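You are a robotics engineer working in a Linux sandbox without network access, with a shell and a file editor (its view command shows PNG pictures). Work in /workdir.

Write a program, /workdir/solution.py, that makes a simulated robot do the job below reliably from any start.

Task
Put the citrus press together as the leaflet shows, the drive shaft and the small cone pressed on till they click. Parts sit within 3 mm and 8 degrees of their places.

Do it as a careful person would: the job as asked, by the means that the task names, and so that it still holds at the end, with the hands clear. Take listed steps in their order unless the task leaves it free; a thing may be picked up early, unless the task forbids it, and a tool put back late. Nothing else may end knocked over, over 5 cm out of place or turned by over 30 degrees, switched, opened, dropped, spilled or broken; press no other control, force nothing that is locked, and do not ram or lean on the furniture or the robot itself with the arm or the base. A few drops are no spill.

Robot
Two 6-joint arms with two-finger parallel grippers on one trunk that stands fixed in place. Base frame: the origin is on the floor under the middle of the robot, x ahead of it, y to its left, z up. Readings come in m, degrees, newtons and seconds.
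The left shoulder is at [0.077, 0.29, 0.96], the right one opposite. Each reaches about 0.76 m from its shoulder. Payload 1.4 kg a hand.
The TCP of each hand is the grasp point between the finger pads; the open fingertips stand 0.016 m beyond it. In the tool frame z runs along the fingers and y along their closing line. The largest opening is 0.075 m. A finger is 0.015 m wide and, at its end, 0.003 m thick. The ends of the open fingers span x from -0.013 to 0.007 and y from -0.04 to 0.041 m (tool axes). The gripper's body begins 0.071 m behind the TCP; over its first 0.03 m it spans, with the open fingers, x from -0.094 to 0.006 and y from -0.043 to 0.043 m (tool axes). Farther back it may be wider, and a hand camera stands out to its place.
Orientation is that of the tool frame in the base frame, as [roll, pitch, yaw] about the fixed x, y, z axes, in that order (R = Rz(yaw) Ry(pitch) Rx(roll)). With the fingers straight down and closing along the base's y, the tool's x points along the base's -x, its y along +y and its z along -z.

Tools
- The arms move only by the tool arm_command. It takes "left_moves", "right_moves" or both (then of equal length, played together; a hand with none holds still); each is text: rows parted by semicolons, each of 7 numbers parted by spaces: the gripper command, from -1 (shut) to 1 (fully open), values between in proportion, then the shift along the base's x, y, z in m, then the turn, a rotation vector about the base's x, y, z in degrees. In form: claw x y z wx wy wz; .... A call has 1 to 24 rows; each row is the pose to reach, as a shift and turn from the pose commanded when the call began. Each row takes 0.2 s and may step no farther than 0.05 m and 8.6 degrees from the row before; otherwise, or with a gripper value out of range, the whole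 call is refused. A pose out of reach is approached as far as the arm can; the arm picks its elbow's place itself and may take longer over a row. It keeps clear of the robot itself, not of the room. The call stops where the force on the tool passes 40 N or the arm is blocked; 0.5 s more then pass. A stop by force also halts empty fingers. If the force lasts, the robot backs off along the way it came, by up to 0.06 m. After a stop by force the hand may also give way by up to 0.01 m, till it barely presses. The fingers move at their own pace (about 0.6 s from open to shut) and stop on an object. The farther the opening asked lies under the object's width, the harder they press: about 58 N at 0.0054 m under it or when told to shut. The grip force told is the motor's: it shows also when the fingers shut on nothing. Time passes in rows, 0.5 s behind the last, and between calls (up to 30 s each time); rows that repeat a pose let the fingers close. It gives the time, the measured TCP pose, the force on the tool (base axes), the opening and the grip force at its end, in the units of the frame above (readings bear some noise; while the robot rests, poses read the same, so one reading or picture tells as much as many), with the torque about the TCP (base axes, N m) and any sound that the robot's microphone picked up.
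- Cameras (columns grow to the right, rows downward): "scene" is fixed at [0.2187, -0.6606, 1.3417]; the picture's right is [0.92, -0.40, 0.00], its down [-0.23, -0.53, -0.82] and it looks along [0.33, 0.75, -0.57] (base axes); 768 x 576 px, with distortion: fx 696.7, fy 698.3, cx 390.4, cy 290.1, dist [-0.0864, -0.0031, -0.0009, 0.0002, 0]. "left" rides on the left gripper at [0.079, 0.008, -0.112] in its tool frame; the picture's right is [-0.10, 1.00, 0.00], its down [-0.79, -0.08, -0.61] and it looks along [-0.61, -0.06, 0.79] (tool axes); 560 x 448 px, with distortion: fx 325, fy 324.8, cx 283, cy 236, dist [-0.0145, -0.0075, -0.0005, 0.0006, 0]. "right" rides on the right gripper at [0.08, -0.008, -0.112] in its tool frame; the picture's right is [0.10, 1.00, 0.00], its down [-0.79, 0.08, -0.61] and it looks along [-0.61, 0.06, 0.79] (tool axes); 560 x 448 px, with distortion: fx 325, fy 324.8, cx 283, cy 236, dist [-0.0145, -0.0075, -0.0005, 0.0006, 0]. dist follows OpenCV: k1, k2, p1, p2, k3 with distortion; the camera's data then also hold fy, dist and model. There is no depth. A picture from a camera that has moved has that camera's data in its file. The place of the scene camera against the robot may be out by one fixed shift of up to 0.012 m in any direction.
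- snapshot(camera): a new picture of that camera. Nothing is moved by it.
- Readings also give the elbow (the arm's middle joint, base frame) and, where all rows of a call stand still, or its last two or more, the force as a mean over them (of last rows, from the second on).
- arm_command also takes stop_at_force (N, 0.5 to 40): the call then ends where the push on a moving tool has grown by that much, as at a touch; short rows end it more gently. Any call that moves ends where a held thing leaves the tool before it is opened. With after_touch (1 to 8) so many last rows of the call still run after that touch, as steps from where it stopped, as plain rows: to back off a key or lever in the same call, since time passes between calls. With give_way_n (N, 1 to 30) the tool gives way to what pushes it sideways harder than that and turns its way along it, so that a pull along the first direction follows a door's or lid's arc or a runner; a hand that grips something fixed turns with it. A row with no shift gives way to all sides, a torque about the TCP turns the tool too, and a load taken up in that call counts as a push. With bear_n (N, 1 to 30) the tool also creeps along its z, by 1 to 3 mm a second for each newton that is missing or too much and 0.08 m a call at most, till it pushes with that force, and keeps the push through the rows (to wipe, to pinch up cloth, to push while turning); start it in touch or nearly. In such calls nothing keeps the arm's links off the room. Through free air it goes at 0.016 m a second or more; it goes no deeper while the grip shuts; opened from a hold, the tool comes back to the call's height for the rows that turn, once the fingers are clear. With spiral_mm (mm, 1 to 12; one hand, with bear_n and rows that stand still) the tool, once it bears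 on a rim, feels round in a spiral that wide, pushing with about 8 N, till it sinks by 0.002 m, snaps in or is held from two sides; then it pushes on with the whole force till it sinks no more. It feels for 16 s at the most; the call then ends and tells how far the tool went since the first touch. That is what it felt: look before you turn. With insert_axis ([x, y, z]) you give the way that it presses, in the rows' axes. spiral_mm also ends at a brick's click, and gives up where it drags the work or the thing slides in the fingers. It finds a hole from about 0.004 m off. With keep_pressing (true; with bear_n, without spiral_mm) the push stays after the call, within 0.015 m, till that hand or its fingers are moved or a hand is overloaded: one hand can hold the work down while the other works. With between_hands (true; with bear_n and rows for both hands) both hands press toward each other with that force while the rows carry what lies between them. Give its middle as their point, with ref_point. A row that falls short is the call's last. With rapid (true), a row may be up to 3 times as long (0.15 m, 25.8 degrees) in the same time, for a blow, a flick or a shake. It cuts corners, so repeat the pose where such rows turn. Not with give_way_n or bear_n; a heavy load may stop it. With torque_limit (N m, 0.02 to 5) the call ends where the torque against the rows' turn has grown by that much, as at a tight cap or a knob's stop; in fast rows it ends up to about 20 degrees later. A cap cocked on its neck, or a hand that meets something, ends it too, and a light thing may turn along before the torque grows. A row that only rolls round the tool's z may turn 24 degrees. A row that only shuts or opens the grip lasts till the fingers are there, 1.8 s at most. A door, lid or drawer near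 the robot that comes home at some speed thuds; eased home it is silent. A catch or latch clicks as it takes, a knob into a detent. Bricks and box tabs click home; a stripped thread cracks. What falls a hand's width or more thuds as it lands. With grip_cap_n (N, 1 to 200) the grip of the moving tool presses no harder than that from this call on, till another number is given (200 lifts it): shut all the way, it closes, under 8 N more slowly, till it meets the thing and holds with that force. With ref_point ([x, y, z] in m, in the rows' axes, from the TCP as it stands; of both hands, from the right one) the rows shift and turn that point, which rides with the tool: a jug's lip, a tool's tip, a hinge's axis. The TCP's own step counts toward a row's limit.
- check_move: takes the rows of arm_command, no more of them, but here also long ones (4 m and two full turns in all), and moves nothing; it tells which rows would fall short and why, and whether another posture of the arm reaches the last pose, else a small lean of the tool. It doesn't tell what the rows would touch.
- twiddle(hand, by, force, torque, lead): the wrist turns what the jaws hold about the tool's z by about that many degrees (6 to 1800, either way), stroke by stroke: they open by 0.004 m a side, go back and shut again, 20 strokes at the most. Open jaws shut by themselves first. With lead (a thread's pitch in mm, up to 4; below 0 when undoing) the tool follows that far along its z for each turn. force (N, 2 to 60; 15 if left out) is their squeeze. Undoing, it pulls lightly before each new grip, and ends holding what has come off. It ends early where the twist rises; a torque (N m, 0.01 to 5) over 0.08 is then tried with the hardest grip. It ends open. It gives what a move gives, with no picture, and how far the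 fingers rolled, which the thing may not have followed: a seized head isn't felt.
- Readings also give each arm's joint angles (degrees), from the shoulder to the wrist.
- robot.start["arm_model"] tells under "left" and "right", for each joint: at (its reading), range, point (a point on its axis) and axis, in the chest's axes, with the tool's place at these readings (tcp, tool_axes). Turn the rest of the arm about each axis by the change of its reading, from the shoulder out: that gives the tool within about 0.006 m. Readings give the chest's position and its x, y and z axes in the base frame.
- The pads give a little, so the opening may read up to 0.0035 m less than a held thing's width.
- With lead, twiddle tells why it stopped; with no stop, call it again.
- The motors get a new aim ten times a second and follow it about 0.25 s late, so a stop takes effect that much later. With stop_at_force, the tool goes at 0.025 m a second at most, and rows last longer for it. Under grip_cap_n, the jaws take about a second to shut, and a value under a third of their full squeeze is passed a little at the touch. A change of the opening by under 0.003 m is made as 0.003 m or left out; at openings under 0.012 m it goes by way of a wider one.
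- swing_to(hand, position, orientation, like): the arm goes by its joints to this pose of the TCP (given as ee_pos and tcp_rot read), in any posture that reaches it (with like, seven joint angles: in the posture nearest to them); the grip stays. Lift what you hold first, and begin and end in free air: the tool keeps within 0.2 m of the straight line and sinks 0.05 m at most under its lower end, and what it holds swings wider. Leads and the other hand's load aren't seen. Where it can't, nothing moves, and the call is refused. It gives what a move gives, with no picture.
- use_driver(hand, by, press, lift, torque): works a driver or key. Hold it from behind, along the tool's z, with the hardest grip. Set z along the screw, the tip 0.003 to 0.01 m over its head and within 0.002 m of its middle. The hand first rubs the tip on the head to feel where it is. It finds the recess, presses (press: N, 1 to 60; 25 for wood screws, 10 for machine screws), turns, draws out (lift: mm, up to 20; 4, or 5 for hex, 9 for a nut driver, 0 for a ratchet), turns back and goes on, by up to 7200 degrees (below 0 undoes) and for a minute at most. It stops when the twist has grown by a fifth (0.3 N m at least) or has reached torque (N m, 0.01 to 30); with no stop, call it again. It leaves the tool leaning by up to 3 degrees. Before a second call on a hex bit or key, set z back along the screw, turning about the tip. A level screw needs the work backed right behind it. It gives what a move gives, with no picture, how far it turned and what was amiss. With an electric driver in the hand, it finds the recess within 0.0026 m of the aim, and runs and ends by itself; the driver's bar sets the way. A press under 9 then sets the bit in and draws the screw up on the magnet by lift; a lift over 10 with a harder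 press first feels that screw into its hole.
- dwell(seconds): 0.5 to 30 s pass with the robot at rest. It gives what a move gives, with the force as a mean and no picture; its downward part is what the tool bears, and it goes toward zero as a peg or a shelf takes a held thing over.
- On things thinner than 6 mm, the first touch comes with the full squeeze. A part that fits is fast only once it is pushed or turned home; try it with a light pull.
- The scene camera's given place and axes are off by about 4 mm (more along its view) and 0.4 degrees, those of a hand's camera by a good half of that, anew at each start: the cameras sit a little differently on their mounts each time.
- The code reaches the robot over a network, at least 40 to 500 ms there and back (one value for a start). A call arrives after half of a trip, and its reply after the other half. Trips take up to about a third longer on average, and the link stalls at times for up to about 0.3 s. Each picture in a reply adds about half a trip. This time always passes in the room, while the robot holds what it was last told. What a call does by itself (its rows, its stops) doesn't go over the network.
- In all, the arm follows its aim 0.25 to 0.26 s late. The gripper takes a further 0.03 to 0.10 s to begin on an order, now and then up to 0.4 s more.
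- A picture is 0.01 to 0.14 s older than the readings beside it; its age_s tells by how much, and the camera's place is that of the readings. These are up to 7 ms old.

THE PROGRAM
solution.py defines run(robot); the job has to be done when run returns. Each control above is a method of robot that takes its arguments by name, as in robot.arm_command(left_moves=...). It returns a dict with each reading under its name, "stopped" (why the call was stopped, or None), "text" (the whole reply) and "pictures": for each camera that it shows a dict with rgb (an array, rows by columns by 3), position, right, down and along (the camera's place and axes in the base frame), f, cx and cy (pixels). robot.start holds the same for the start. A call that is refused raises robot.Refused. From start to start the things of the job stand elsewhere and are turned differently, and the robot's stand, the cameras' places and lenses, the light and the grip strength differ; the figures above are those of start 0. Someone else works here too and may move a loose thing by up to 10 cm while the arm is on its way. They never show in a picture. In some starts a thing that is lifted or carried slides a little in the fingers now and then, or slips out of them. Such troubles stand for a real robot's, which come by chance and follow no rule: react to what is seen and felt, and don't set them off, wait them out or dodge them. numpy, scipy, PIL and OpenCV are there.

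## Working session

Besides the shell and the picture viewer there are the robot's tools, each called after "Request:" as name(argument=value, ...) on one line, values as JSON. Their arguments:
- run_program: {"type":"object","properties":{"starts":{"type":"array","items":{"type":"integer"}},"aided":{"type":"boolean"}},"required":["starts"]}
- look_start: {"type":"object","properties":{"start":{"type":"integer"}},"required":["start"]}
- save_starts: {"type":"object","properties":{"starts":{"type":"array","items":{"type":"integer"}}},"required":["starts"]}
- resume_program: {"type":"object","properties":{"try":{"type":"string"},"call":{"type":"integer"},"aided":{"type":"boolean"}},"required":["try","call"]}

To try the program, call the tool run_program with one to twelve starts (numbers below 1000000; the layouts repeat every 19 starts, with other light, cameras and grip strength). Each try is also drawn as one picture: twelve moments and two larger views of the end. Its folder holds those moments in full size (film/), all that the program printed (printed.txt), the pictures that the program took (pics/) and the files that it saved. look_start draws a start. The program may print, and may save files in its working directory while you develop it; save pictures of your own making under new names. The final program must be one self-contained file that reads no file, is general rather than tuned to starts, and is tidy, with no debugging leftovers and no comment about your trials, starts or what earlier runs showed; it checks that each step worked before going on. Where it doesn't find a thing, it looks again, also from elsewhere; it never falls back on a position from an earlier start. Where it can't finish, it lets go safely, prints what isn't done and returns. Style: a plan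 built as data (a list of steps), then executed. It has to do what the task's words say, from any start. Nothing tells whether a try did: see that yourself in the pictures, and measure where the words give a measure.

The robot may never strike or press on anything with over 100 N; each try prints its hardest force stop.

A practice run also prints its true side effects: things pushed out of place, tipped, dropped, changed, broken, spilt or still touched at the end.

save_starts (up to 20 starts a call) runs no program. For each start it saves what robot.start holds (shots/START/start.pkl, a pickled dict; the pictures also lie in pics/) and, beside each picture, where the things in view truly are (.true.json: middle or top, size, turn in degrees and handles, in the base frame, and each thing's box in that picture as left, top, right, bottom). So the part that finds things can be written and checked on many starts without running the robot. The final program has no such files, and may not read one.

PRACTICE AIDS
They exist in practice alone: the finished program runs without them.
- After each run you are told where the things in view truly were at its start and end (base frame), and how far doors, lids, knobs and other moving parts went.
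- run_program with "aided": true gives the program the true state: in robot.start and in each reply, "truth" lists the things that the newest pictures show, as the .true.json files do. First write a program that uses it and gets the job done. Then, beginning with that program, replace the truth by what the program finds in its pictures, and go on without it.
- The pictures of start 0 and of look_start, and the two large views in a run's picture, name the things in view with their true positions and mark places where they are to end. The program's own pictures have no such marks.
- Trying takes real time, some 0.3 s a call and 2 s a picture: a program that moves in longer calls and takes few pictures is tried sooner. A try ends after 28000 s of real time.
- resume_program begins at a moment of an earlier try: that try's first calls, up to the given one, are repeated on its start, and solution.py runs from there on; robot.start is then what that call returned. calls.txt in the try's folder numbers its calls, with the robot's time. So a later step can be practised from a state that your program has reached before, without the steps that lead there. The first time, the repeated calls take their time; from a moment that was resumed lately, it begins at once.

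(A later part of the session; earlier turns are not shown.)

```bash
cd /workdir; ls; cp -r dev/src dev/src_v6; wc -l dev/src/*; cat dev/build.sh; ls runs | tail -15; cat dev/hook.py
```

```text
dev
pics
runs
shots
solution.py
start0
tmp
  179 dev/src/10_math.py
  191 dev/src/20_shapes.py
  174 dev/src/30_belief.py
  365 dev/src/40_vision.py
  275 dev/src/50_plan.py
  232 dev/src/60_rig.py
  495 dev/src/70_job.py
 1911 total
#!/bin/bash
# build.sh [extra files]: solution.py = sources + extras; dev/sol.py = sources only (for offline tests)
cd /workdir; cat dev/src/*.py > dev/sol.py; cat dev/src/*.py "$@" > solution.py
017_start50
017_start56
017_start65
018_start58
018_start60
018_start61
018_start62
018_start64
018_start66
018_start68
018_start70
018_start71
018_start72
018_start74
018_start75


# ---- development hook
import pickle as _pk, time as _time, traceback as _tb
np.set_printoptions(precision=1, suppress=True, linewidth=200)
LOG = []; VIEWS = []; _T0 = _time.time()
_STD = ('t:', 'left_', 'right_', 'chest', 'left joints allow', 'right joints allow')
class Proxy:
    def __init__(s, r): s.r = r; s.start = r.start; s.Refused = r.Refused; LOG.append(('start', {}, r.start))
    def __getattr__(s, name):
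        def call(**kw):
            out = getattr(s.r, name)(**kw); LOG.append((name, kw, {k: v for k, v in out.items() if k != 'pictures'}))
            if name != 'snapshot':
                extra = [l for l in out['text'].split('\n') if not l.startswith(_STD)]
                opt = {k: v for k, v in kw.items() if not k.endswith('_moves') and k != 'insert_axis'}
                h = 'left' if 'left_moves' in kw else 'right'
                if extra or opt: say(h[0], opt, 'F', out[h + '_wrist_force'], 'w', out[h + '_grip_width'], out[h + '_gripper_force'], extra or '')
            return out
        return call
_F = open('detail.txt', 'w'); _print = print
def say(*a): _print('#%d' % (len(LOG) - 1), *a, file=_F, flush=True)
def print(*a): say('!!', *a); _print('#%d' % (len(LOG) - 1), *a, flush=True)
def short(n): return n.split()[-1][:3] + n[0]
def _wrap(cls, name, after=None, before=None):
    f = getattr(cls, name)
    def g(s, *a, **k):
        if before: before(s, *a, **k)
        r = f(s, *a, **k)
        if after: after(s, r, *a, **k)
        return r
    setattr(cls, name, g)
_track = Rig.track
def _t(s, view, *a, **k):
    before = s.belief.copy(); seen = _track(s, view, *a, **k)
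    VIEWS.append((len(LOG) - 1, view.camera, dict(view.data, rgb=cv2.imencode('.png', view.data['rgb'])[1]), before, s.belief.copy()))
    say(' v%d' % (len(VIEWS) - 1), view.camera[0], ' '.join('%s %.2f(%.1f)' % (short(n), q, 1000 * np.linalg.norm(s.belief.where(n, view.lens)[:3, 3] - before.where(n, view.lens)[:3, 3])) for n, q in seen.items()))
    return seen
Rig.track = _t
def rel(job, a, b):
    if not job.rig.belief.knows(a) or (b and not job.rig.belief.knows(b)): return '?'
    T = job.where(a, b); return '%s in %s: %s tilt %.1f head %.1f' % (short(a), b, T[:3, 3] * 1000, tilt(T), heading(T))
def inhand(job):
    p = job.step.part; h = job.rig.holder(p); T = job.where(p, h)
    return 'in hand %s lean %.1f w %.1f f %.1f' % (T[:3, 3] * 1000, np.arctan2(-T[0, 2], -T[2, 2]) / DEG, job.rig.belief.opening[h] * 1000, job.rig.reading[h + '_gripper_force'])
_wrap(Rig, 'search', lambda s, r, view, name, *a: (r or len(VIEWS) > 3) and say('  search', view.camera[0], name, r and (s.belief.parent[name], s.belief.where(name)[:3, 3] * 1000)))
_wrap(Rig, 'refit', lambda s, r, view, name, *a: say('  refit', name, '%.2f' % r))
_wrap(Rig, 'thread', lambda s, r, hand, name, goal, h, *a: say('  thread', round(h, 1), r, s.miss(name, goal), 'z%.0f' % (s.strain(hand)[2] / MM)))
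def strain(r, h): return gap(read_pose(r.reading, h), r.command[h]) / (MM, MM, MM, DEG, DEG, DEG)
_wrap(Rig, 'travel', lambda s, r, h, g: np.abs(strain(s, h)[:3]).max() > 11 and say('  STRAIN', strain(s, h)))
_wrap(Rig, 'wiggle', lambda s, r, h, *a: say('  WIGGLE', strain(s, h)))
_wrap(Rig, 'press', lambda s, r, h, st, p, f: say('  press', f, 'F', s.reading.get(h + '_mean force'), 'moved', gap(link_poses(h, st)[-1], read_pose(s.reading, h)) / (MM, MM, MM, DEG, DEG, DEG)))
_wrap(Job, 'watch', lambda s, r: say('  ', inhand(s)))
_wrap(Job, 'pick', before=lambda s, m: say('PICK', m.step.part, m.hand, 'cost %.1f' % m.cost, 'yaw %d lean %d' % (heading(s.where(s.step.part) @ m.grasp @ turn(Y, 180)), 180 - tilt(m.grasp)), 'stop', None if m.stop is None else (m.stop[:2, 3] * 1000, round(heading(m.stop)))))
_wrap(Job, 'push_home', lambda s, r, t: say('  home', s.rig.miss(s.step.part, s.goal(t))))
_wrap(Job, 'inspect', lambda s, r: say('  socket', rel(s, s.step.part, s.rig.holder(s.step.part))))
_wrap(Job, 'survey', lambda s, r: (say('SURVEY', np.array(s.rig.bounds) * 1000, rel(s, 'base', None), s.missing(), 'lead', s.rig.lead('base'), 'dome', s.rig.belief.knows('yoghurt dome')), checkpoint(s, 'survey')))
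_wrap(Job, 'carry_out', lambda s, r, step: (say('DONE' if r else 'FAILED', rel(s, step.part, 'base'), 't %.0f real %.0f' % (s.rig.reading['t'], _time.time() - _T0)), checkpoint(s, short(step.part))))
def dump():
    _pk.dump((LOG, [(i, c, d, x.__dict__, y.__dict__) for i, c, d, x, y in VIEWS]), open('log.pkl', 'wb'))
def checkpoint(job, tag):
    r = job.rig; n = max(i for i, l in enumerate(LOG) if l[0] != 'snapshot')
    _pk.dump((r.belief.__dict__, {k: v for k, v in r.__dict__.items() if k not in ('robot', 'belief')}, job.done), open('cp_%s_%d.pkl' % (tag, n), 'wb'))
def restore(robot, path):
    b, rd, done = _pk.load(open(path, 'rb')); job = Job.__new__(Job); job.done = done; job.step = None; job.sweeps = Counter()
    r = job.rig = Rig.__new__(Rig); r.belief = Belief(); r.belief.__dict__ = b; r.__dict__.update(rd); r.robot = robot; r.__dict__.setdefault('command', {h: read_pose(robot.start, h) for h in SIDE}); return job
_run = run
def run(robot):
    try: _run(Proxy(robot))
    except Exception: _tb.print_exc(file=__import__('sys').stdout)
    finally: dump()
```

```bash
cd /workdir; for s in 64 71 75; do echo "=== $s"; cat runs/018_start$s/printed.txt | head -40; done
```

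```text
=== 64
#111 seal ring: it has turned between the fingers
#179 seal ring: it has turned between the fingers
#248 seal ring: it does not go home
#266 seal ring: it needs another grip
#543 The citrus press is together.
=== 71
#213 seal ring: it does not find its way in
#229 seal ring: it needs another grip
#448 small cone: it is not where it was
#465 small cone: the fingers missed it
#632 The citrus press is together.
=== 75
#120 jug: stopped in row 5 (left hand): the held thing left the tool; the commanded pose is now the measured one
#123 jug: it slipped out of the fingers
#426 The citrus press is together.
```

```bash
cd /workdir; cat dev/src/70_job.py
```

```text
# ---------------------------------------------------------------- the job

NEEDED = ['base', 'shaft holder'] + [step.part for step in PLAN]
SWEEP = [(0.42, 0), (0.3, -0.13), (0.3, 0.08), (0.55, -0.15), (0.55, 0.08)]
HOVER = 14 * MM
ATTEMPTS = 7
CLEAR_LEAD = 20
SPUN = variance(0, 0, 0, 4)     # lets a picture correct a heading that earlier ones got wrong


@dataclass
class Target:
    """Where a held part is to go: a pose in a frame (None for the room), and the close fits on the way down."""
    frame: str
    local: np.ndarray
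    gates: tuple = ()
    clicks: bool = False


def viewing_pose(target, distance, yaw, slant):
    """The TCP pose from which the hand's camera sees the target at that distance and slant from the vertical."""
    sight = carry(turn(Z, yaw) @ turn(Y, -slant), -Z)
    return hand_pose(target - distance * sight, yaw, slant - 20) @ pose((-0.079, 0, 0.112))


class Job:
    def __init__(self, robot):
        self.rig = Rig(robot)
        self.done = []
        self.step = None
        self.failed = []            # (part, hand, yaw) of the grips that came to nothing
        self.sweeps = Counter()     # how often each thing was sought everywhere in vain
        self.heading_known = True
        self.origin = None          # where the part in hand was taken from
        self.grasp = None           # and how it was to be held

    def where(self, name, frame=None):
        return self.rig.belief.where(name, frame)

    def park(self, hand):
        goal = joints_for(hand, hand_pose((0.25, 0.45 * SIDE[hand], 0.97), 30 * SIDE[hand], 10))
        if np.abs(goal - self.rig.belief.joints[hand]).max() > 5:
            self.rig.travel(hand, goal)

    # ------------------------------------------------------------ finding things

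    def missing(self):
        return [name for name in NEEDED if not self.rig.belief.knows(name) and name not in self.done]

    def perches(self, name):
        """Where a thing may be other than on the table."""
        knows, found = self.rig.belief.knows, []
        if name == 'drive shaft' and knows('shaft holder'):
            found.append(('shaft holder', pose(5 * MM * Z), variance(0.7, 0.3, 0.7, 8)))
        if self.step and name == self.step.part and self.origin and knows('base'):
            heights = np.arange(self.step.seat * MM, top_of(self.rig.belief, 'base') - TABLE + 6 * MM, 9 * MM)
            found += [('base', pose(height * Z), variance(2, 4, 6, 8)) for height in heights]
            if name == 'seal ring':
                found += [('base', pose(spot * MM), variance(7, 0.3, 1, 8)) for spot in arc(29, 50, 0, 315, 8)]
                found += [('base', pose(111 * MM * Z) @ turn(Z, yaw) @ turn(Y, 18), variance(2, 3, 7, 8))
                          for yaw in range(0, 360, 60)]        # cocked on the shaft's shoulder
        return found

    def observe(self, view):
        """Takes in a picture: tracks the known things, notes those that are gone, and seeks the missing ones."""
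        rig = self.rig
        seen = rig.track(view)
        for name, quality in seen.items():
            if quality >= TRACKED or rig.belief.parent.get(name, '') is not None:
                continue
            if view.bare(rig.belief, name) > 0.15 or name in LOOKALIKE and view.shown(rig.belief, name) > 0.7:
                seen[name] = rig.refit(view, name, LYING_LOOSE)
                if seen[name] < TRACKED and not rig.search(view, name) and view.bare(rig.belief, name) > 0.5:
                    rig.belief.forget(name)
                if name == 'shaft holder' and rig.belief.parent.get('drive shaft') == name:
                    rig.belief.forget('drive shaft')
        for name in SHARPNESS:
            wanted = name in self.missing() or name == 'yoghurt dome' and not self.step and not rig.belief.knows(name)
            if wanted and rig.search(view, name, self.perches(name)):
                seen[name] = 1.0
        for name in HEADINGS:
            loose = rig.belief.knows(name) and rig.belief.parent[name] in (None, 'shaft holder')
            if loose and seen.get(name, 0) >= TRACKED and rig.belief.parent.get('jug') != name:
                rig.vote(view, name)
        self.enclose()
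        return seen

    def enclose(self):
        """Sets the bounds round the things on the table. Once the work has begun they only grow."""
        rig = self.rig
        corners = [np.reshape(rig.bounds, (2, 2)).T] * bool(self.step)
        corners += [self.where(name)[:2, 3] + SHAPES[name].radius * np.array([[-1], [1]])
                    for name in NEEDED if rig.belief.parent.get(name, '') is None]
        if corners:
            (near, right), (far, left) = np.vstack(corners).min(0), np.vstack(corners).max(0)
            rig.bounds = near, far, right, left

    def view_from(self, hand, target):
        """Takes a hand's camera to a free place from which it sees the target, and looks."""
        rig, space = self.rig, self.rig.space(hand)
        for distance, yaw, slant in product((0.31, 0.38), (65, 50, 35, 80), (42, 35, 50, 28, 58, 66)):
            joints = rig.belief.reading_for(hand, viewing_pose(target, distance, -SIDE[hand] * yaw, slant))
            if joint_room(joints) > 6 and space.slack(joints, FULL_OPENING) > 25 * MM:
                rig.travel(hand, joints)
                return self.observe(rig.look(hand))
        return {}

    def seek(self, *needed):
        """Looks from one place after another for what is missing; again and again only for what is needed."""
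        def wanting():
            return [name for name in self.missing() if self.sweeps[name] < (3 if name in needed else 1)]

        busy = self.step and self.rig.holder(self.step.part)
        level = TABLE + (0.14 if self.done and 'base' in wanting() else 0.04)
        for spot in SWEEP:
            for hand in SIDE:
                if wanting() and hand != busy:
                    self.park(OTHER[hand])
                    self.view_from(hand, np.r_[spot, level])
            if wanting():
                self.observe(self.rig.look('scene'))
        self.sweeps = Counter({name: self.sweeps[name] + 1 for name in self.missing()})
        for name in set(needed) & set(self.missing()):
            raise Trouble(f'the {name} is nowhere to be seen')

    def go_round(self):
        """Looks at the base from both sides, which shows where its label is."""
        for hand in SIDE:
            middle = self.where('base')[:3, 3] + 0.04 * Z
            self.park(OTHER[hand])
            self.rig.belief.loosen('base', SPUN)
            self.view_from(hand, middle)

    def survey(self):
        for camera in ('scene', 'left', 'right'):
            self.observe(View(camera, self.rig.robot.start['pictures'][camera]))
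        if not self.rig.belief.knows('base'):
            self.seek('base')
        self.go_round()

    # ------------------------------------------------------------ taking a part

    def seat(self, spin=0):
        return Target('base', pose(self.step.seat * MM * Z, spin * DEG * Z), self.step.gates, self.step.clicks)

    def goal(self, target):
        return upright(self.where(target.frame) @ target.local)

    def headroom(self, target):
        """How far over the target a part hangs free."""
        if target.frame == 'base':
            return top_of(self.rig.belief, 'base') - self.goal(target)[2, 3] + HOVER
        return LIFT if target.frame else 2 * HOVER

    def site(self, target):
        return Site(self.rig.belief, self.rig.bounds, self.step, self.goal(target), self.headroom(target))

    def present_place(self):
        frame = self.rig.belief.parent[self.step.part]
        return Target(frame, self.where(self.step.part, frame), (17,) if frame == 'shaft holder' else ())

    def sight(self, hand, expected):
        """Looks at the part that the hand is about to take."""
        part = self.step.part
        self.rig.belief.loosen(part, SPUN)
        seen = self.observe(self.rig.look(hand))
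        if not self.rig.belief.knows(part) or any(self.rig.miss(part, expected)[[0, 2]] > (25, 25)):
            raise Trouble('it is not where it was')
        if seen.get(part, TRACKED) < 0.7 * TRACKED:
            self.rig.belief.forget(part)
            raise Trouble('it does not look as it should')

    def pick(self, move):
        rig, step, hand = self.rig, self.step, move.hand
        start = self.where(step.part)

        def stance(height):
            return raised(self.where(step.part) @ move.grasp, height)

        over = approach_height(rig.belief, step)
        self.failed.append((step.part, hand, heading(stance(0) @ turn(Y, 180))))
        self.park(OTHER[hand])
        rig.opening[hand] = open_width(step)
        rig.travel(hand, rig.belief.reading_for(hand, stance(over + 28 * MM)))
        self.sight(hand, start)
        rig.bring(hand, hand, stance(over + 14 * MM), (1.5, 5, 1.5))
        rig.bring(hand, hand, stance(8 * MM), (3, 3, 2), 2)
        self.sight(hand, start)
        rig.bring(hand, hand, stance(0), (0.8, 0.9, 1.5))
        rig.set_fingers(hand, step.shut * MM)
        if abs(rig.belief.opening[hand] / MM + 1.5 - step.width) > 3.5:
            raise Trouble('the fingers missed it')
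        place = self.present_place()
        self.origin, self.grasp = place if place.frame != 'base' else self.origin, move.grasp
        rig.votes.pop(step.part, None)
        rig.belief.grip(step.part, hand)
        if place.frame:
            rig.belief.loosen(place.frame, variance(1.5, 0, 0, 0))
            if not rig.thread(hand, step.part, self.goal(place), (self.headroom(place) - 10 * MM) / MM):
                raise Trouble('it is stuck')
        rig.rise(hand, 15 * MM if place.frame else LIFT)
        self.watch()

    def fetch(self, step):
        """Gets the part into a hand, in a grip from which it can go to its seat."""
        rig = self.rig
        for _ in range(5):
            self.step = step
            self.seek(step.part, 'base')
            problem = rig.belief, rig.bounds, step, self.site(self.seat()), self.heading_known, self.failed
            move = next_move(*problem)
            if move.cost > 2 * AWKWARD:
                move = cheapest([move, *clearing_moves(*problem)])
            if move.cost == np.inf:
                raise Trouble('no grip takes it to its seat')
            self.step = move.step
            self.pick(move)
            if move.stop is None:
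                return
            self.put(Target(None, move.stop))
            self.failed = []
        raise Trouble('it is still not in a good grip')

    def watch(self):
        """Looks at the held part and what lies round it. Gives the quality with which each thing was seen."""
        rig, step = self.rig, self.step
        hand = rig.holder(step.part)
        rig.belief.loosen(step.part, rig.belief.sliding(step.part, 0.6, 0.8))
        view = rig.look(hand)
        seen = self.observe(view)
        quality = seen.get(step.part, 0)
        if quality < TRACKED:
            quality = rig.refit(view, step.part, rig.belief.sliding(step.part, 4, 8), (0, -12, 12, -24, 24))
        empty = abs(rig.belief.opening[hand] / MM - step.width) > 6
        if empty or quality < TRACKED and step.shut and view.colour_fit(rig.belief, step.part) < 0.3:
            rig.belief.forget(step.part)
            raise Trouble('it slipped out of the fingers')
        return seen

    def inspect(self):
        """Shows the part's underside to the other hand's camera, to learn the socket's heading."""
        rig, part = self.rig, self.step.part
        hand = rig.holder(part)
        other, side = OTHER[hand], SIDE[hand]
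        rig.travel(hand, rig.belief.reading_for(hand, hand_pose((0.37, 0.05 * side, 1.04), -65 * side, 76)))
        self.watch()
        for distance in (0.24, 0.28):
            tcp = hand_pose((0, 0, 0), 75 * side, 70)
            tcp[:3, 3] = self.where(part)[:3, 3] - carry(tcp @ rig.belief.local[other + ' lens'], distance * Z)
            rig.travel(other, rig.belief.reading_for(other, tcp))
            view = rig.look(other)
            spin = view.socket_heading(rig.belief, part) if rig.track(view).get(part, 0) >= TRACKED else None
            if spin is not None:
                rig.belief.respin(part, spin)
                self.heading_known = True
                return self.park(other)
        self.park(other)
        raise Trouble('its socket cannot be made out')

    # ------------------------------------------------------------ placing a part

    def easiest(self, target, spins, grasp):
        """The target, turned by that one of the spins at which the grasp does best; None if none will do."""
        site, hand = self.site(target), self.rig.holder(self.step.part)
        cost, spin = min(((site.cost(hand, turn(Z, spin) @ grasp, -1.5 * MM), spin) for spin in spins), default=(np.inf, 0))
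        return replace(target, local=target.local @ turn(Z, spin)) if cost < np.inf else None

    def aim(self, target, both=False):
        """Looks at the held part and at what it is to go on; with the other hand's camera too, if need be."""
        rig, part = self.rig, self.step.part
        marks = ['base'] + self.done if target.frame == 'base' else [target.frame] * bool(target.frame)
        expected = self.goal(target)
        qualities = [quality for name, quality in self.watch().items() if name in marks]
        if both or marks and max(qualities, default=0) < TRACKED:
            rig.belief.loosen(part, rig.belief.sliding(part, 5, 5))
            seen = self.view_from(OTHER[rig.holder(part)], self.where(part)[:3, 3])
            qualities += [quality for name, quality in seen.items() if name in marks]
        if max(qualities, default=TRACKED) < TRACKED:
            rig.belief.forget(target.frame)
        shift, spin = np.linalg.norm(gap(expected, self.goal(target)).reshape(2, 3), axis=1)
        if shift > 25 * MM or spin > 15 * DEG:
            raise Trouble(f'the {target.frame} is not where it was')

    def pass_gate(self, target, gate):
        """Lines the part up over a close fit and leads it in."""
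        rig, step, part = self.rig, self.step, self.step.part
        hand = rig.holder(part)
        for again in (False, True):
            rig.thread(hand, part, self.goal(target), gate + RUN_UP)
            self.aim(target, both=again or step.shut)
            if tilt(self.where(part)) > 9:
                raise Trouble('it has turned between the fingers')
            if rig.glide(hand, part, self.goal(target), gate, gently=step.shut):
                return
            rig.wiggle(hand, part, 10 * (step.period > TURN))
            if rig.miss(part, self.goal(target))[1] < gate - 5:
                return
            rig.ease(hand)
        raise Trouble('it does not find its way in')

    def push_home(self, target):
        """Presses harder and harder till the part clicks, or sits if it has no catch."""
        rig, part = self.rig, self.step.part
        hand = rig.holder(part)

        def over():
            return rig.miss(part, self.goal(target))[1]

        if not rig.thread(hand, part, self.goal(target), 3) and over() > 7 and target.frame:
            rig.ease(hand)
            self.pass_gate(target, over())
            rig.thread(hand, part, self.goal(target), 3)
        stance, point = rig.belief.joints[hand], carry(self.where(part), self.step.tip * MM * Z)
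        with suppress(Trouble):
            for force in (4, 10, 16, 21, 26, 31) if target.clicks else (4, 8, 12):
                rig.press(hand, stance, point, force)
                if (rig.clicked if target.clicks else over() < 1.5) or rig.miss(part, self.goal(target))[0] > 10:
                    break
        home = over() < (1.5 if target.frame else 8)
        with suppress(Trouble):
            rig.ease(hand)
        if target.frame:
            rig.belief.loosen(target.frame, variance(1, 0, 0, 0.5))
        if not home and not target.clicks:
            self.watch()
            home = over() < 2.5
        if not (rig.clicked if target.clicks else home):
            raise Trouble('it does not go home')

    def put(self, target):
        """Carries the held part to the target, seats it and lets go."""
        rig, step = self.rig, self.step
        hand = rig.holder(step.part)
        self.park(OTHER[hand])
        hover = raised(self.goal(target), self.headroom(target))
        rig.travel(hand, rig.belief.reading_for(hand, hover @ self.where(hand, step.part)))
        self.aim(target)
        rig.bring(hand, step.part, raised(self.goal(target), self.headroom(target)), (2, 5, 2), 3)
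        rig.clicked = False
        for gate in target.gates:
            self.pass_gate(target, gate)
        self.push_home(target)
        spin = heading(inverse(self.goal(target)) @ self.where(step.part))
        doubt = variance(0.5, 2, 2, 3) if target.frame else variance(2.5, 0.2, 0.1, 3)
        rig.belief.put(step.part, target.frame, target.local @ turn(Z, spin), doubt)
        rig.set_fingers(hand, open_width(step))
        self.withdraw(hand)

    def withdraw(self, hand):
        """Lifts a hand, with its load, clear of what it stands at."""
        rig, tcp = self.rig, self.where(hand)
        lowest = min([tcp[2, 3] - 18 * MM] + [self.where(name)[2, 3] for name in NEEDED if rig.holder(name) == hand])
        tops = [self.where(name)[2, 3] + SHAPES[name].height for name in rig.belief.things() if not rig.holder(name)
                and np.linalg.norm(self.where(name)[:2, 3] - tcp[:2, 3]) < SHAPES[name].radius + 50 * MM]
        rig.rise(hand, max(tops + [TABLE + 50 * MM]) + 25 * MM - lowest)

    def seated(self):
        """Whether the part is believed to sit in its place."""
        step = self.step
        if self.rig.belief.parent.get(step.part) != 'base':
            return False
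        T = self.where(step.part, 'base')
        askew = abs(wrap(heading(T), step.period)) if step.period > TURN else 0
        return np.hypot(*T[:2, 3]) < 2.5 * MM and abs(T[2, 3] / MM - step.seat) < 2.5 and tilt(T) < 5 and askew < 6

    def check(self, hand):
        """Looks whether the part sits, if need be from elsewhere too."""
        rig, part = self.rig, self.step.part
        seen = self.observe(rig.look(hand))
        for viewer in (OTHER[hand], hand):
            if self.step.clicks or seen.get(part, 0) >= TRACKED and self.seated():
                return
            if rig.belief.knows(part):
                self.park(OTHER[viewer])
                seen = self.view_from(viewer, self.where(part)[:3, 3])
        if seen.get(part, 0) < TRACKED:
            rig.belief.forget(part)
        if not self.seated():
            raise Trouble('it does not sit in its place')

    def place_aside(self, grasp):
        """Where the held part can be set down in this grasp: where it was taken from, or on a free spot."""
        rig = self.rig
        spots = [Target(None, spot) for spot in free_spots(rig.belief, rig.bounds, self.step.part)]
        for target in [self.origin] + spots:
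            if target.frame is None or rig.belief.knows(target.frame):
                target = self.easiest(target, YAWS if target.frame else YAWS[self.site(target).roomy()], grasp)
                if target:
                    return target
        return None

    def set_aside(self):
        target = self.place_aside(self.where(self.rig.holder(self.step.part), self.step.part))
        if target:
            self.put(target)
        else:
            self.lay_down()

    def lay_down(self):
        """Lowers the held part till it rests and lets go, however it lies between the fingers by now."""
        rig, part = self.rig, self.step.part
        hand = rig.holder(part)
        with suppress(Trouble):
            if target := self.place_aside(self.grasp):
                hover = raised(self.goal(target) @ self.grasp, self.headroom(target) + HOVER)
                rig.travel(hand, rig.belief.reading_for(hand, hover))
        with suppress(Trouble):
            rig.thread(hand, hand, self.where(hand), (TABLE - self.where(part)[2, 3]) / MM)
            rig.ease(hand)
        rig.belief.forget(part)
        rig.set_fingers(hand, open_width(self.step))
        self.withdraw(hand)

    def mount(self):
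        """Puts the held part in its seat and checks it."""
        step = self.step
        hand = self.rig.holder(step.part)
        self.seek('base')
        if step.period == 360 and self.rig.lead('base') < CLEAR_LEAD:
            self.go_round()
        if step.socket:
            self.inspect()
        target = self.easiest(self.seat(), range(0, 360, step.period), self.where(hand, step.part))
        if target is None:
            self.set_aside()
            raise Trouble('it needs another grip')
        self.put(target)
        self.check(hand)

    # ------------------------------------------------------------ working through the plan

    def recover(self):
        """After trouble, gets both hands free of whatever they touch."""
        rig = self.rig
        for hand in SIDE:
            if self.where(hand)[2, 3] < TABLE + 0.22:
                rig.ease(hand)
                if rig.holder(self.step.part) != hand:
                    rig.set_fingers(hand, open_width(self.step))
                try:
                    self.withdraw(hand)
                except Trouble:     # it may be caught under the robot's stand
                    rig.slide(hand, np.r_[20 * MM * X, 0, 0, 0])
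                    self.withdraw(hand)
        if rig.holder(self.step.part):
            self.watch()

    def carry_out(self, step):
        """Works at one step till it is seen to be done. Gives whether it is."""
        self.step, self.failed, self.origin, self.heading_known = step, [], None, not step.socket
        self.rig.clicked = False
        for attempt in range(ATTEMPTS):
            try:
                if attempt:
                    self.recover()
                    if self.step is not step and self.rig.holder(self.step.part):
                        self.set_aside()
                    self.step = step
                    self.seek(step.part, 'base')
                if self.rig.holder(step.part) or not (self.rig.clicked if step.clicks else self.seated()):
                    if not self.rig.holder(step.part):
                        self.fetch(step)
                    self.mount()
                self.done.append(step.part)
                return True
            except Trouble as trouble:
                print(f'{step.part}: {trouble}')
        return False

    def finish(self):
        """Sets down what is still held, and clears both hands."""
        if self.step and self.step.part not in self.done:
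            with suppress(Trouble):
                self.recover()
            for let_go in (self.set_aside, self.lay_down):
                with suppress(Trouble):
                    if self.rig.holder(self.step.part):
                        let_go()
        for hand in SIDE:
            with suppress(Trouble):
                self.park(hand)


def run(robot):
    job = Job(robot)
    try:
        with suppress(Trouble):
            job.survey()
        for step in PLAN:
            if not job.carry_out(step):
                break
    finally:
        job.finish()
        left = [step.part for step in PLAN if step.part not in job.done]
        print('Not done: ' + ', '.join(left) if left else 'The citrus press is together.')
```

```bash
cd /workdir; cat dev/src/60_rig.py dev/src/20_shapes.py
```

```text
# ---------------------------------------------------------------- the robot

RUN_UP = 14     # mm


def fell_short(text):
    """Whether a reply tells of a row that the arm missed by more than a trifle."""
    return any(float(metres) > 0.002 or float(degrees) > 3
               for metres, degrees in re.findall(r'short by ([\d.]+) m and ([\d.]+) degrees', text))


class Rig:
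    """Moves the arms and takes pictures, and keeps the belief up to date with both."""

    def __init__(self, robot):
        self.robot, self.reading = robot, robot.start
        self.belief = first_belief(robot.start)
        self.command = {hand: read_pose(robot.start, hand) for hand in SIDE}
        self.opening = dict.fromkeys(SIDE, FULL_OPENING)
        self.bounds = 0.3, 0.5, -0.1, 0.1
        self.votes = {}
        self.clicked = False

    def space(self, hand):
        return Space(self.belief, self.bounds, hand)

    def holder(self, name):
        parent = self.belief.parent.get(name)
        return parent if parent in SIDE else None

    def play(self, hand, poses):
        """Commands the TCP through poses, given as they would be read."""
        claw = 2 * self.opening[hand] / FULL_OPENING - 1
        while poses:
            rows = [np.r_[claw, gap(self.command[hand], T) / (1, 1, 1, DEG, DEG, DEG)] for T in poses[:24]]
            moves = '; '.join(' '.join(f'{value:.5f}' for value in row) for row in rows)
            width = self.belief.opening[hand]
            try:
                self.reading = self.robot.arm_command(**{hand + '_moves': moves})
            except self.robot.Refused as refusal:
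                raise Trouble(f'a move was refused: {refusal}') from refusal
            for side in SIDE:
                self.belief.follow(side, read_pose(self.reading, side), self.reading[side + '_grip_width'])
            self.clicked |= any(sound in str(self.reading.get('heard')) for sound in ('snap', 'click'))
            stop = self.reading['stopped'] or fell_short(self.reading['text']) and 'the arm cannot get there'
            self.command[hand] = read_pose(self.reading, hand) if stop else poses[len(rows) - 1]
            # A soft part that only eases its press on the pads is reported lost, though the fingers stay as they were.
            false_alarm = stop and re.search(r'row (\d+).*left the tool', stop)
            if stop and not (false_alarm and self.belief.opening[hand] > width - 3 * MM):
                raise Trouble(stop)
            poses = poses[int(false_alarm[1]) - 1 if stop else 24:]

    def set_fingers(self, hand, opening):
        self.opening[hand] = opening
        self.play(hand, [self.command[hand]] * 6)

    def drive(self, hand, goal, stride, rest=1):
        """Takes the command straight to the given joint readings, and rests there for so many rows."""
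        path = between(hand, joints_for(hand, self.command[hand]), goal, stride)
        poses = [link_poses(hand, joints)[-1] for joints in path]
        self.play(hand, poses + poses[-1:] * rest)

    def travel(self, hand, goal):
        """Takes the arm to the given joint readings over everything in the way."""
        space = self.space(hand)
        opening = max(self.belief.opening[hand], self.opening[hand])
        way, slack = space.route(goal, opening)
        if slack < min(0, space.slack(way[0], opening)) - 3 * MM:
            raise Trouble(f'there is no free way for the {hand} arm')
        for corner in way[1:]:
            if np.abs(corner - self.belief.joints[hand]).max() > 1:
                self.drive(hand, corner, (22 if space.load else 35) * MM)

    def slide(self, hand, step, stride=10 * MM):
        """Moves the TCP straight by a true shift and turn."""
        goal = self.belief.reading_for(hand, moved(self.belief.where(hand), step))
        whole = gap(read_pose(self.reading, hand), link_poses(hand, goal)[-1])
        count = int(max(np.linalg.norm(whole[:3]) / stride, np.linalg.norm(whole[3:]) / (3 * DEG))) + 1
        self.play(hand, [moved(self.command[hand], share * whole) for share in np.r_[np.arange(1, count + 1) / count, 1]])

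    def rise(self, hand, height):
        """Takes the hand straight up, as far as its joints let it."""
        tcp = self.belief.where(hand)
        heights = [h for h in np.linspace(height, 0, 9) if joint_room(self.belief.reading_for(hand, raised(tcp, h))) > 0]
        if heights and heights[0] > MM:
            self.slide(hand, np.r_[heights[0] * Z, 0, 0, 0])

    def miss(self, name, goal):
        """How far a frame is from a pose: sideways and upward in mm, and turned in degrees."""
        step = gap(goal, self.belief.where(name))
        return np.array([np.linalg.norm(step[:2]) / MM, step[2] / MM, np.linalg.norm(step[3:]) / DEG])

    def way_to(self, hand, name, goal):
        """The hand's shift and turn that takes the named frame, its own or its load's, to the goal."""
        return gap(self.belief.where(hand), goal @ self.belief.where(hand, name))

    def bring(self, hand, name, goal, within, tries=4):
        """Corrects the soft arm till the frame is at the goal. A height that is good enough is left as it is."""
        for _ in range(tries):
            miss = self.miss(name, goal)
            if all(np.abs(miss) <= within):
                break
            self.slide(hand, self.way_to(hand, name, raised(goal, miss[1] * MM * (abs(miss[1]) <= within[1]))))

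    def strain(self, hand):
        """How far the command lies beyond where the hand has got to."""
        return gap(read_pose(self.reading, hand), self.command[hand])

    def thread(self, hand, name, goal, height, stride=10, patience=14):
        """Moves a frame along the upright through the goal, to a height over it (all in mm).

        Gives False if it is held up, with the command farther ahead than the patience allows.
        """
        sense = np.sign(height - self.miss(name, goal)[1])
        while (left := sense * (height - (now := self.miss(name, goal)[1]))) > 1:
            strain = self.strain(hand)
            if sense * strain[2] / MM > patience + 4 * (sense > 0):
                return False
            steering = 0.6 * self.way_to(hand, name, raised(goal, now * MM))
            if np.linalg.norm(strain[:2]) > 6 * MM or np.linalg.norm(strain[3:]) > 3.2 * DEG:
                steering = -0.2 * strain * (1, 1, 0, 1, 1, 1)
            advance = min(max(left - 5, min(left + 0.5, 5)), stride)
            self.slide(hand, steering + np.r_[sense * advance * MM * Z, 0, 0, 0], 5 * MM)
        return True

    def glide(self, hand, name, goal, gate, gently):
        """Leads a frame into a close fit at the height gate. Gives False if it is held up.

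        A joint that starts from rest sticks and throws the tool aside, so the fit is met on the
        move, after a run-up in which the aim settles.
        """
        for again in range(3):
            if again:
                self.thread(hand, name, goal, gate + RUN_UP)
            self.thread(hand, name, goal, gate + 3, 3)
            if all(self.miss(name, goal)[[0, 2]] < (0.6, 1.2)):
                break
        patience = np.clip(4 - self.strain(hand)[2] / MM, 7, 12) if gently else 14
        return self.thread(hand, name, goal, gate - 6, 3 if gently else 4, patience)

    def wiggle(self, hand, name, twist):
        """Circles a held thing on the rim that it rests on, and twists it to and fro, to let it drop in."""
        grasp = self.belief.where(hand, name)
        middle = self.command[hand] @ inverse(grasp)
        swell = np.r_[np.linspace(0.2, 1, 20), 0.6, 0.3, 0, 0]
        self.play(hand, [pose(7 * MM * size * np.array([np.cos(k), np.sin(k), 0])) @ middle
                         @ turn(Z, twist * size * np.sin(0.7 * k)) @ grasp for k, size in enumerate(swell)])

    def press(self, hand, stance, point, force):
        """Pushes straight down at a point, with the arm at the joint readings stance.

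        The wrist is far softer than the shoulder, so a command that merely lies deeper would shove
        the work sideways. Each joint is sent as far beyond its place as the force bends it.
        """
        twists = joint_twists(hand, link_poses(hand, stance + self.belief.joint_errors(hand)))
        bend = twists @ np.r_[-Z, np.cross(point, -Z)] * force / STIFFNESS
        self.drive(hand, (stance + bend).clip(JOINT_LOW, JOINT_HIGH), 8 * MM, rest=3)

    def ease(self, hand):
        """Takes the strain off the arm, which would plunge on letting go."""
        self.drive(hand, joints_for(hand, raised(read_pose(self.reading, hand), 2 * MM)), 20 * MM)

    def look(self, camera):
        return View(camera, self.robot.snapshot(camera=camera)['pictures'][camera])

    def track(self, view):
        """Fits all known things to a picture. Gives the quality for each one that should be in it."""
        belief = self.belief
        if view.camera in SIDE and view.camera not in map(self.holder, belief.things()):
            fitted, quality = view.fit(belief, view.camera)
            belief = fitted if quality and quality > TRACKED else belief
        outlines = {name: view.outline(belief, name) for name in belief.things()}
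        names = sorted((name for name in outlines if outlines[name]),
                       key=lambda name: -outlines[name].weights.sum() * SHARPNESS[name] ** 3)
        best = None
        for first in range(min(3, len(names))):
            result, seen = belief, {}
            for name in 2 * (names[first:] + names[:first]):
                if seen.get(name, 0) < TRACKED:
                    fitted, quality = view.fit(result, name)
                    seen[name] = quality or 0.0
                    result = fitted if seen[name] >= TRACKED else result
            good = [quality for quality in seen.values() if quality >= TRACKED]
            if best is None or sum(good) > best[0]:
                best = sum(good), result, seen
            if len(good) >= min(3, 0.6 * len(names)) and np.mean(good) > 0.8:
                break
        _, self.belief, seen = best or (0, belief, {})
        return seen

    def refit(self, view, name, doubt, pivots=(0,)):
        """Fits a thing again on the guess that it has shifted, or pivoted between the pads. Gives the quality."""
        results = []
        for pivot in pivots:
            trial = self.belief.copy()
            trial.local[name] = PINCH @ turn(Y, pivot) @ inverse(PINCH) @ trial.local[name]
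            trial.loosen(name, doubt)
            fitted, quality = view.fit(trial, name)
            results.append((fitted, (quality or 0.0) * view.colour_fit(fitted, name)))
        fitted, quality = max(results, key=lambda result: result[1])
        if quality >= TRACKED:
            self.belief = fitted
        return quality

    def vote(self, view, name):
        """Counts what a picture tells of a thing's heading, and turns the belief if it is outvoted."""
        self.votes[name] = self.votes.get(name, 0) + view.heading_votes(self.belief, name)
        error = wrap(self.votes[name].argmax() * HEADING_STEP - heading(self.belief.where(name)), HEADINGS[name][0])
        if abs(error) > 1.5 * HEADING_STEP:
            self.belief.respin(name, error)
            self.belief.loosen(name, variance(0.5, 0, 0, 6))
            self.refit(view, name, variance(0, 0, 0, 0))

    def lead(self, name):
        """By how many votes the best heading of a thing leads those a quarter or a half turn from it."""
        votes = self.votes.get(name, np.zeros(4))
        quarters = np.roll(votes, -votes.argmax())[::len(votes) // 4]
        return quarters[0] - quarters[1:].max()

    def search(self, view, name, perches=()):
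        """Seeks a thing in one picture: all over the table, and on the perches (parent, pose, doubt)."""
        belief = self.belief.copy()
        belief.forget(name)
        results = [view.try_at(belief, name, *perch) for perch in perches] + [view.find(belief, name)]
        fitted, quality = max(results, key=lambda result: result[1] or 0)
        if not quality or quality < FOUND:
            return False
        self.belief = fitted
        self.votes.pop(name, None)
        return True


# ---------------------------------------------------------------- shapes (given in mm)

def box(xs, ys, zs, yaw=0):
    return carry(turn(Z, yaw), np.array([(x, y, z) for x in xs for y in ys for z in zs], float))


def box_edges(*boxes):
    return [b[[i, i + k]] for b in boxes for i in range(8) for k in (1, 2, 4) if not i & k]


def arc(radius, height, start, end, count):
    angles = np.linspace(start, end, count) * DEG
    return np.c_[radius * np.cos(angles), radius * np.sin(angles), np.full(count, height)]


class Shape:
    """A turned body with convex blocks on it.

    A row of the profile holds radius, height, how well that circle shows as an edge, and how
    well the outline from there to the next row does. Lines are further edges that show.
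    """

    def __init__(self, profile=(), blocks=(), lines=(), clear=False, grow=0.0):
        rows = np.array(profile, float).reshape(-1, 4)
        self.profile, self.circle_weight, self.side_weight = rows[:, :2] * MM, rows[:, 2], rows[:, 3]
        steps = np.diff(self.profile, axis=0)
        self.normals = steps[:, ::-1] * (1, -1) / np.linalg.norm(steps, axis=1)[:, None]
        self.hulls = [ConvexHull(np.array(block) * MM) for block in blocks]
        self.planes = [np.unique(hull.equations.round(7), axis=0) for hull in self.hulls]
        self.segments = np.array([pair for line in lines for pair in zip(line[:-1], line[1:])]).reshape(-1, 2, 3) * MM
        self.clear, self.grow = clear, grow * MM
        self.corners = corners = np.vstack([arc(r, z, 0, 315, 8) for r, z in self.profile] + [h.points for h in self.hulls])
        self.middle = (corners.min(0) + corners.max(0)) / 2
        self.size = np.linalg.norm(corners - self.middle, axis=1).max()
        self.height = corners[:, 2].max()
        self.radius = self.profile[:, 0].max(initial=0)
        self.reach = np.hypot(corners[:, 0], corners[:, 1]).max()

    def edges(self, eye, spacing):
        """Points on the edges as seen from eye: places, directions, weights, and which are on lines."""
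        found = []
        for (r, z), weight in zip(self.profile, self.circle_weight):
            if weight:
                points = arc(r, z, 0, 360, int(np.clip(2 * np.pi * r / spacing, 12, 100)) + 1)[1:]
                found.append((points, np.cross(Z, points) / r, weight, False))
        straight = [(a, b, 1.0, True) for a, b in self.segments]
        distance, azimuth = np.hypot(eye[0], eye[1]) + 1e-9, np.arctan2(eye[1], eye[0])
        for i in np.nonzero(self.side_weight)[0]:
            (r0, z0), (r1, z1), (nr, nz) = self.profile[i], self.profile[i + 1], self.normals[i]
            cosine = (r0 - nz * (eye[2] - z0) / nr) / distance
            if abs(cosine) < 1:
                for angle in azimuth + np.arccos(cosine) * np.array([1, -1]):
                    out = np.array([np.cos(angle), np.sin(angle), 0])
                    straight.append((r0 * out + z0 * Z, r1 * out + z1 * Z, self.side_weight[i], False))
        for a, b, weight, is_line in straight:
            length = np.linalg.norm(b - a)
            count = int(np.clip(length / spacing * (1.4 if is_line else 1), 1, 24))
            along = (np.arange(count)[:, None] + 1) / (count + 1)
            found.append((a + along * (b - a), np.tile((b - a) / length, (count, 1)), weight, is_line))
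        return (np.vstack([f[0] for f in found]), np.vstack([f[1] for f in found]),
                *(np.concatenate([np.full(len(f[0]), f[k]) for f in found]) for k in (2, 3)))

    def hides(self, points, eye):
        """Which of the points lie behind this shape, seen from eye."""
        length = np.linalg.norm(eye - points, axis=1)
        rays = (eye - points) / length[:, None]
        hit = np.zeros(len(points), bool)
        miss = np.linalg.norm(np.cross(self.middle - points, rays), axis=1)
        near = np.nonzero(miss < self.size + self.grow)[0]
        if len(near):
            with np.errstate(all='ignore'):
                if len(self.profile) and not self.clear:
                    hit[near] = self.profile_hit(points[near], rays[near])
                for planes in self.planes:
                    rate = rays[near] @ planes[:, :3].T
                    t = (self.grow - 0.2 * MM - planes[:, 3] - points[near] @ planes[:, :3].T) / rate
                    enter = np.where(rate < 0, t, 0).max(1)
                    leave = np.where(rate >= 0, t, np.inf).min(1)
                    hit[near] |= (enter < leave) & (leave < length[near])
        return hit

    def profile_hit(self, points, rays):
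        pp, pr, rr = ((a[:, :2] * b[:, :2]).sum(1) for a, b in ((points, points), (points, rays), (rays, rays)))
        outward = np.r_[self.normals[:1], self.normals[:-1] + self.normals[1:], self.normals[-1:]].clip(-1, 1)
        core = self.profile - 0.2 * MM * outward
        hit = np.zeros(len(points), bool)
        for (r0, z0), (r1, z1), nz in zip(core[:-1], core[1:], self.normals[:, 1]):
            if abs(nz) > 0.99:
                t = (z0 - points[:, 2]) / rays[:, 2]
                square = pp + 2 * t * pr + t * t * rr
                hit |= (t > 0.6 * MM) & ((square - r0 ** 2) * (square - r1 ** 2) < 0)
                continue
            slope = (r1 - r0) / (z1 - z0)
            e, g = r0 + slope * (points[:, 2] - z0), slope * rays[:, 2]
            a, b, c = rr - g * g, pr - e * g, pp - e * e
            root = np.sqrt(b * b - a * c)
            for t in ((root - b) / a, (-root - b) / a):
                z = points[:, 2] + t * rays[:, 2]
                hit |= (t > 0.6 * MM) & ((z - z0) * (z - z1) < 0)
        return hit

    def distance(self, points):
        """Distance of each point from the surface, negative inside."""
        best = np.full(len(points), np.inf)
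        if len(self.profile):
            spot = np.c_[np.hypot(points[:, 0], points[:, 1]), points[:, 2]][:, None]
            start, step = self.profile, np.roll(self.profile, -1, axis=0) - self.profile
            along = (((spot - start) * step).sum(2) / (step ** 2).sum(1)).clip(0, 1)
            best = np.linalg.norm(spot - start - along[..., None] * step, axis=2).min(1)
            with np.errstate(all='ignore'):
                level = (spot[..., 1] - start[:, 1]) / step[:, 1]
                crossed = (level >= 0) & (level < 1) & (start[:, 0] + level * step[:, 0] > spot[..., 0])
            best[crossed.sum(1) % 2 == 1] *= -1
        for planes in self.planes:
            best = np.minimum(best, (points @ planes[:, :3].T + planes[:, 3]).max(1))
        return best

    def skin(self, spacing):
        """Points spread over the surface."""
        points = [arc(r, z, 0, 360, int(7 * r / spacing) + 3) for r, z in self.profile]
        for hull in self.hulls:
            for corners in hull.points[hull.simplices]:
                n = int(np.ptp(corners, axis=0).max() / spacing * 1.5) + 1
                points.append(np.array([(i, j, n - i - j) for i in range(n + 1) for j in range(n + 1 - i)]) @ corners / n)
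        points = np.vstack(points)
        return points[np.unique(np.rint(points / spacing), axis=0, return_index=True)[1]]


def finger(side):
    def section(z, back, thick):
        return box((back, 7), (0, side * thick), (z,))
    tip, neck, knee, root = section(15.5, -5.5, 2.8), section(-11.4, -28, 7.5), section(-30, -46, 15), section(-57, -94, 26)
    outer = np.array([(6.5, 2.9, 14.6), (6.5, 7.5, -11.4), (7, 25.9, -57)]) * (1, side, 1)
    inner = np.array([(6.8, 0.4, 16.6), (-5.7, -0.3, 14.6), (-38.2, 1.2, -22)]) * (1, side, 1)
    return Shape(blocks=[np.r_[tip, neck], np.r_[neck, knee], np.r_[knee, root, section(-72, -94, 26)]],
                 lines=[outer, inner], grow=1.2)


FINGERS = {1: finger(1), -1: finger(-1)}
PALM = Shape(blocks=[box((-94, 8), (-52, 52), (-100, -61)), box((-80, -8), (-36, 36), (-205, -100))], grow=2)
CAMERA = Shape(blocks=[carry(turn(Y, -38), box((-12, 12), (-21, 21), (-12, 12))) + (88, 0, -124),
                       box((-8, 80), (-6, 6), (-150, -135))], grow=2)
ARM_LINKS = {1: Shape(blocks=[box((-40, 40), (-45, 45), (-40, 304))], grow=8),
             2: Shape(blocks=[box((-40, 280), (-40, 40), (-10, 100))], grow=8),
             3: Shape(blocks=[box((-45, 45), (-40, 40), (-110, 35))], grow=8)}
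STAND = Shape(blocks=[np.r_[box((-80, 172), (-420, 420), (828, 892)), box((-80, 150), (-420, 420), (740,))]])

STUB = box((-4, 4), (-4, 4), (50, 63))
LABEL_ENDS = list(np.stack([arc(55.2, height, -121, -59, 2) for height in (16, 30)], 1))
SQUARE = box((-5, 5), (-5, 5), (66.3, 90.3))
HANDLE = [box((47, 71.8), (-6.8, 6.8), (36.3, 42)), box((65.8, 71.2), (-6.8, 6.8), (12.2, 36.3))]
BLADES = [box(xs, (-1.4, 1.4), zs, yaw) for yaw in (0, 90, 180, 270)
          for xs, zs in (((12, 27), (15, 24)), ((14.6, 37), (0, 15)))]
WIPER_HOLE = arc(7.5, 27, 45, 405, 5)

SHAPES = {
    'base': Shape([(0, 0, 0, 0), (51, 0, 0, 0), (55.1, 6, 1, 1), (55.1, 40, 0, 1), (53, 50, 0, 1), (53, 57, 1, 0),
                   (50.3, 57, .5, 0), (48.7, 54.8, .5, 0), (48.7, 50, 1, 0), (0, 50, 0, 0)],
                  [STUB], box_edges(STUB) + LABEL_ENDS),
    'shaft holder': Shape([(0, 0, 0, 0), (26, 0, 1, 1), (26, 5.2, 1, 0), (13.8, 5.2, 1, 1), (13.8, 22, 1, 0),
                           (10.4, 22, 1, 0), (10.4, 5, 0, 0), (0, 5, 0, 0)]),
    'drive shaft': Shape([(0, 0, 0, 0), (9, 0, 1, 1), (9, 66.3, 1, 0), (0, 66.3, 0, 0)], [SQUARE], box_edges(SQUARE)),
    'seal ring': Shape([(13.8, 0, 0, 0), (15.05, 0.3, 1, 1), (15.05, 9.4, .7, 0), (13.8, 10.7, .7, 0),
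                        (10.7, 10.7, .7, 0), (9.5, 9.4, .5, 0), (9.5, 4.5, 1, 0)]),
    'jug': Shape([(15.7, 0, 0, 0), (48, 0, 0, 0), (48, 3.5, 1, 1), (48, 51.6, 1, 0), (45.3, 51.6, 1, 0),
                  (45.3, 3.5, 1, 0), (18.6, 3.5, 0, 1), (18.6, 43.6, 1, 0), (15.6, 43.6, 1, 0), (15.6, 3.5, 1, 0)],
                 HANDLE, box_edges(*HANDLE), clear=True),
    'strainer': Shape([(9.7, 0, 0, 0), (43.5, 0, 1, 0), (44.5, 7, 0, 0), (50.8, 7, 1, 1), (50.8, 23.7, 1, 0),
                       (48, 23.7, 1, 0), (48, 10, 1, 0), (40.4, 10, 1, 0), (40.4, 3, 0, 0), (13.2, 3, 1, 1),
                       (13.2, 18, 1, 0), (9.6, 18, 1, 0), (9.6, 0.1, 0, 0)]),
    'wiper': Shape([(5.4, 15, 0, 0), (12, 15, 1, 1), (12, 27, 1, 0), (5.4, 27, 0, 0)],
                   BLADES, box_edges(*BLADES) + [WIPER_HOLE]),
    'small cone': Shape([(0, 0, 0, 0), (24.5, 0, 1, 0), (24.5, 2.8, 1, 0), (21, 2.8, 1, 1), (21, 13.6, 1, .4),
                         (16.3, 23, 0, .4), (9.1, 33, 0, .4), (2.8, 38, 0, 0), (0, 38, 0, 0)]),
    'large cone': Shape([(0, 0, 0, 0), (29, 0, 1, 1), (29, 12.2, 1, .4), (23.8, 26, 0, .4), (14.1, 41, 0, .4),
                         (3.5, 49.5, 0, 0), (0, 49.5, 0, 0)]),
    'dust cover': Shape([(0, 0, 0, 0), (45, 0, 1, 0), (47, 9, 0, 0), (51.3, 10.2, 1, 0), (47.3, 10.2, 1, 1),
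                         (47.3, 62.2, 1, 1), (35, 78.3, 1, 0), (11, 78.3, 1, 1), (11, 92.4, 1, 0), (9.2, 94.4, 1, 0),
                         (0, 94.4, 0, 0)], clear=True),
    'yoghurt dome': Shape([(0, 0, 0, 0), (92.5, 0, .5, .5), (92.5, 49.5, 1, 0), (82, 63, 1, 0), (12.5, 63, 0, 1),
                           (12.5, 84, 1, 0), (0, 84, 0, 0)], clear=True),
}


def arm_bodies(hand, joints, tcp, opening):
    """The shapes of one arm with their poses."""
    links = link_poses(hand, joints)
    return ([(FINGERS[side], tcp @ pose(side * opening / 2 * Y)) for side in FINGERS] + [(PALM, tcp), (CAMERA, tcp)]
            + [(shape, links[i]) for i, shape in ARM_LINKS.items()])
```

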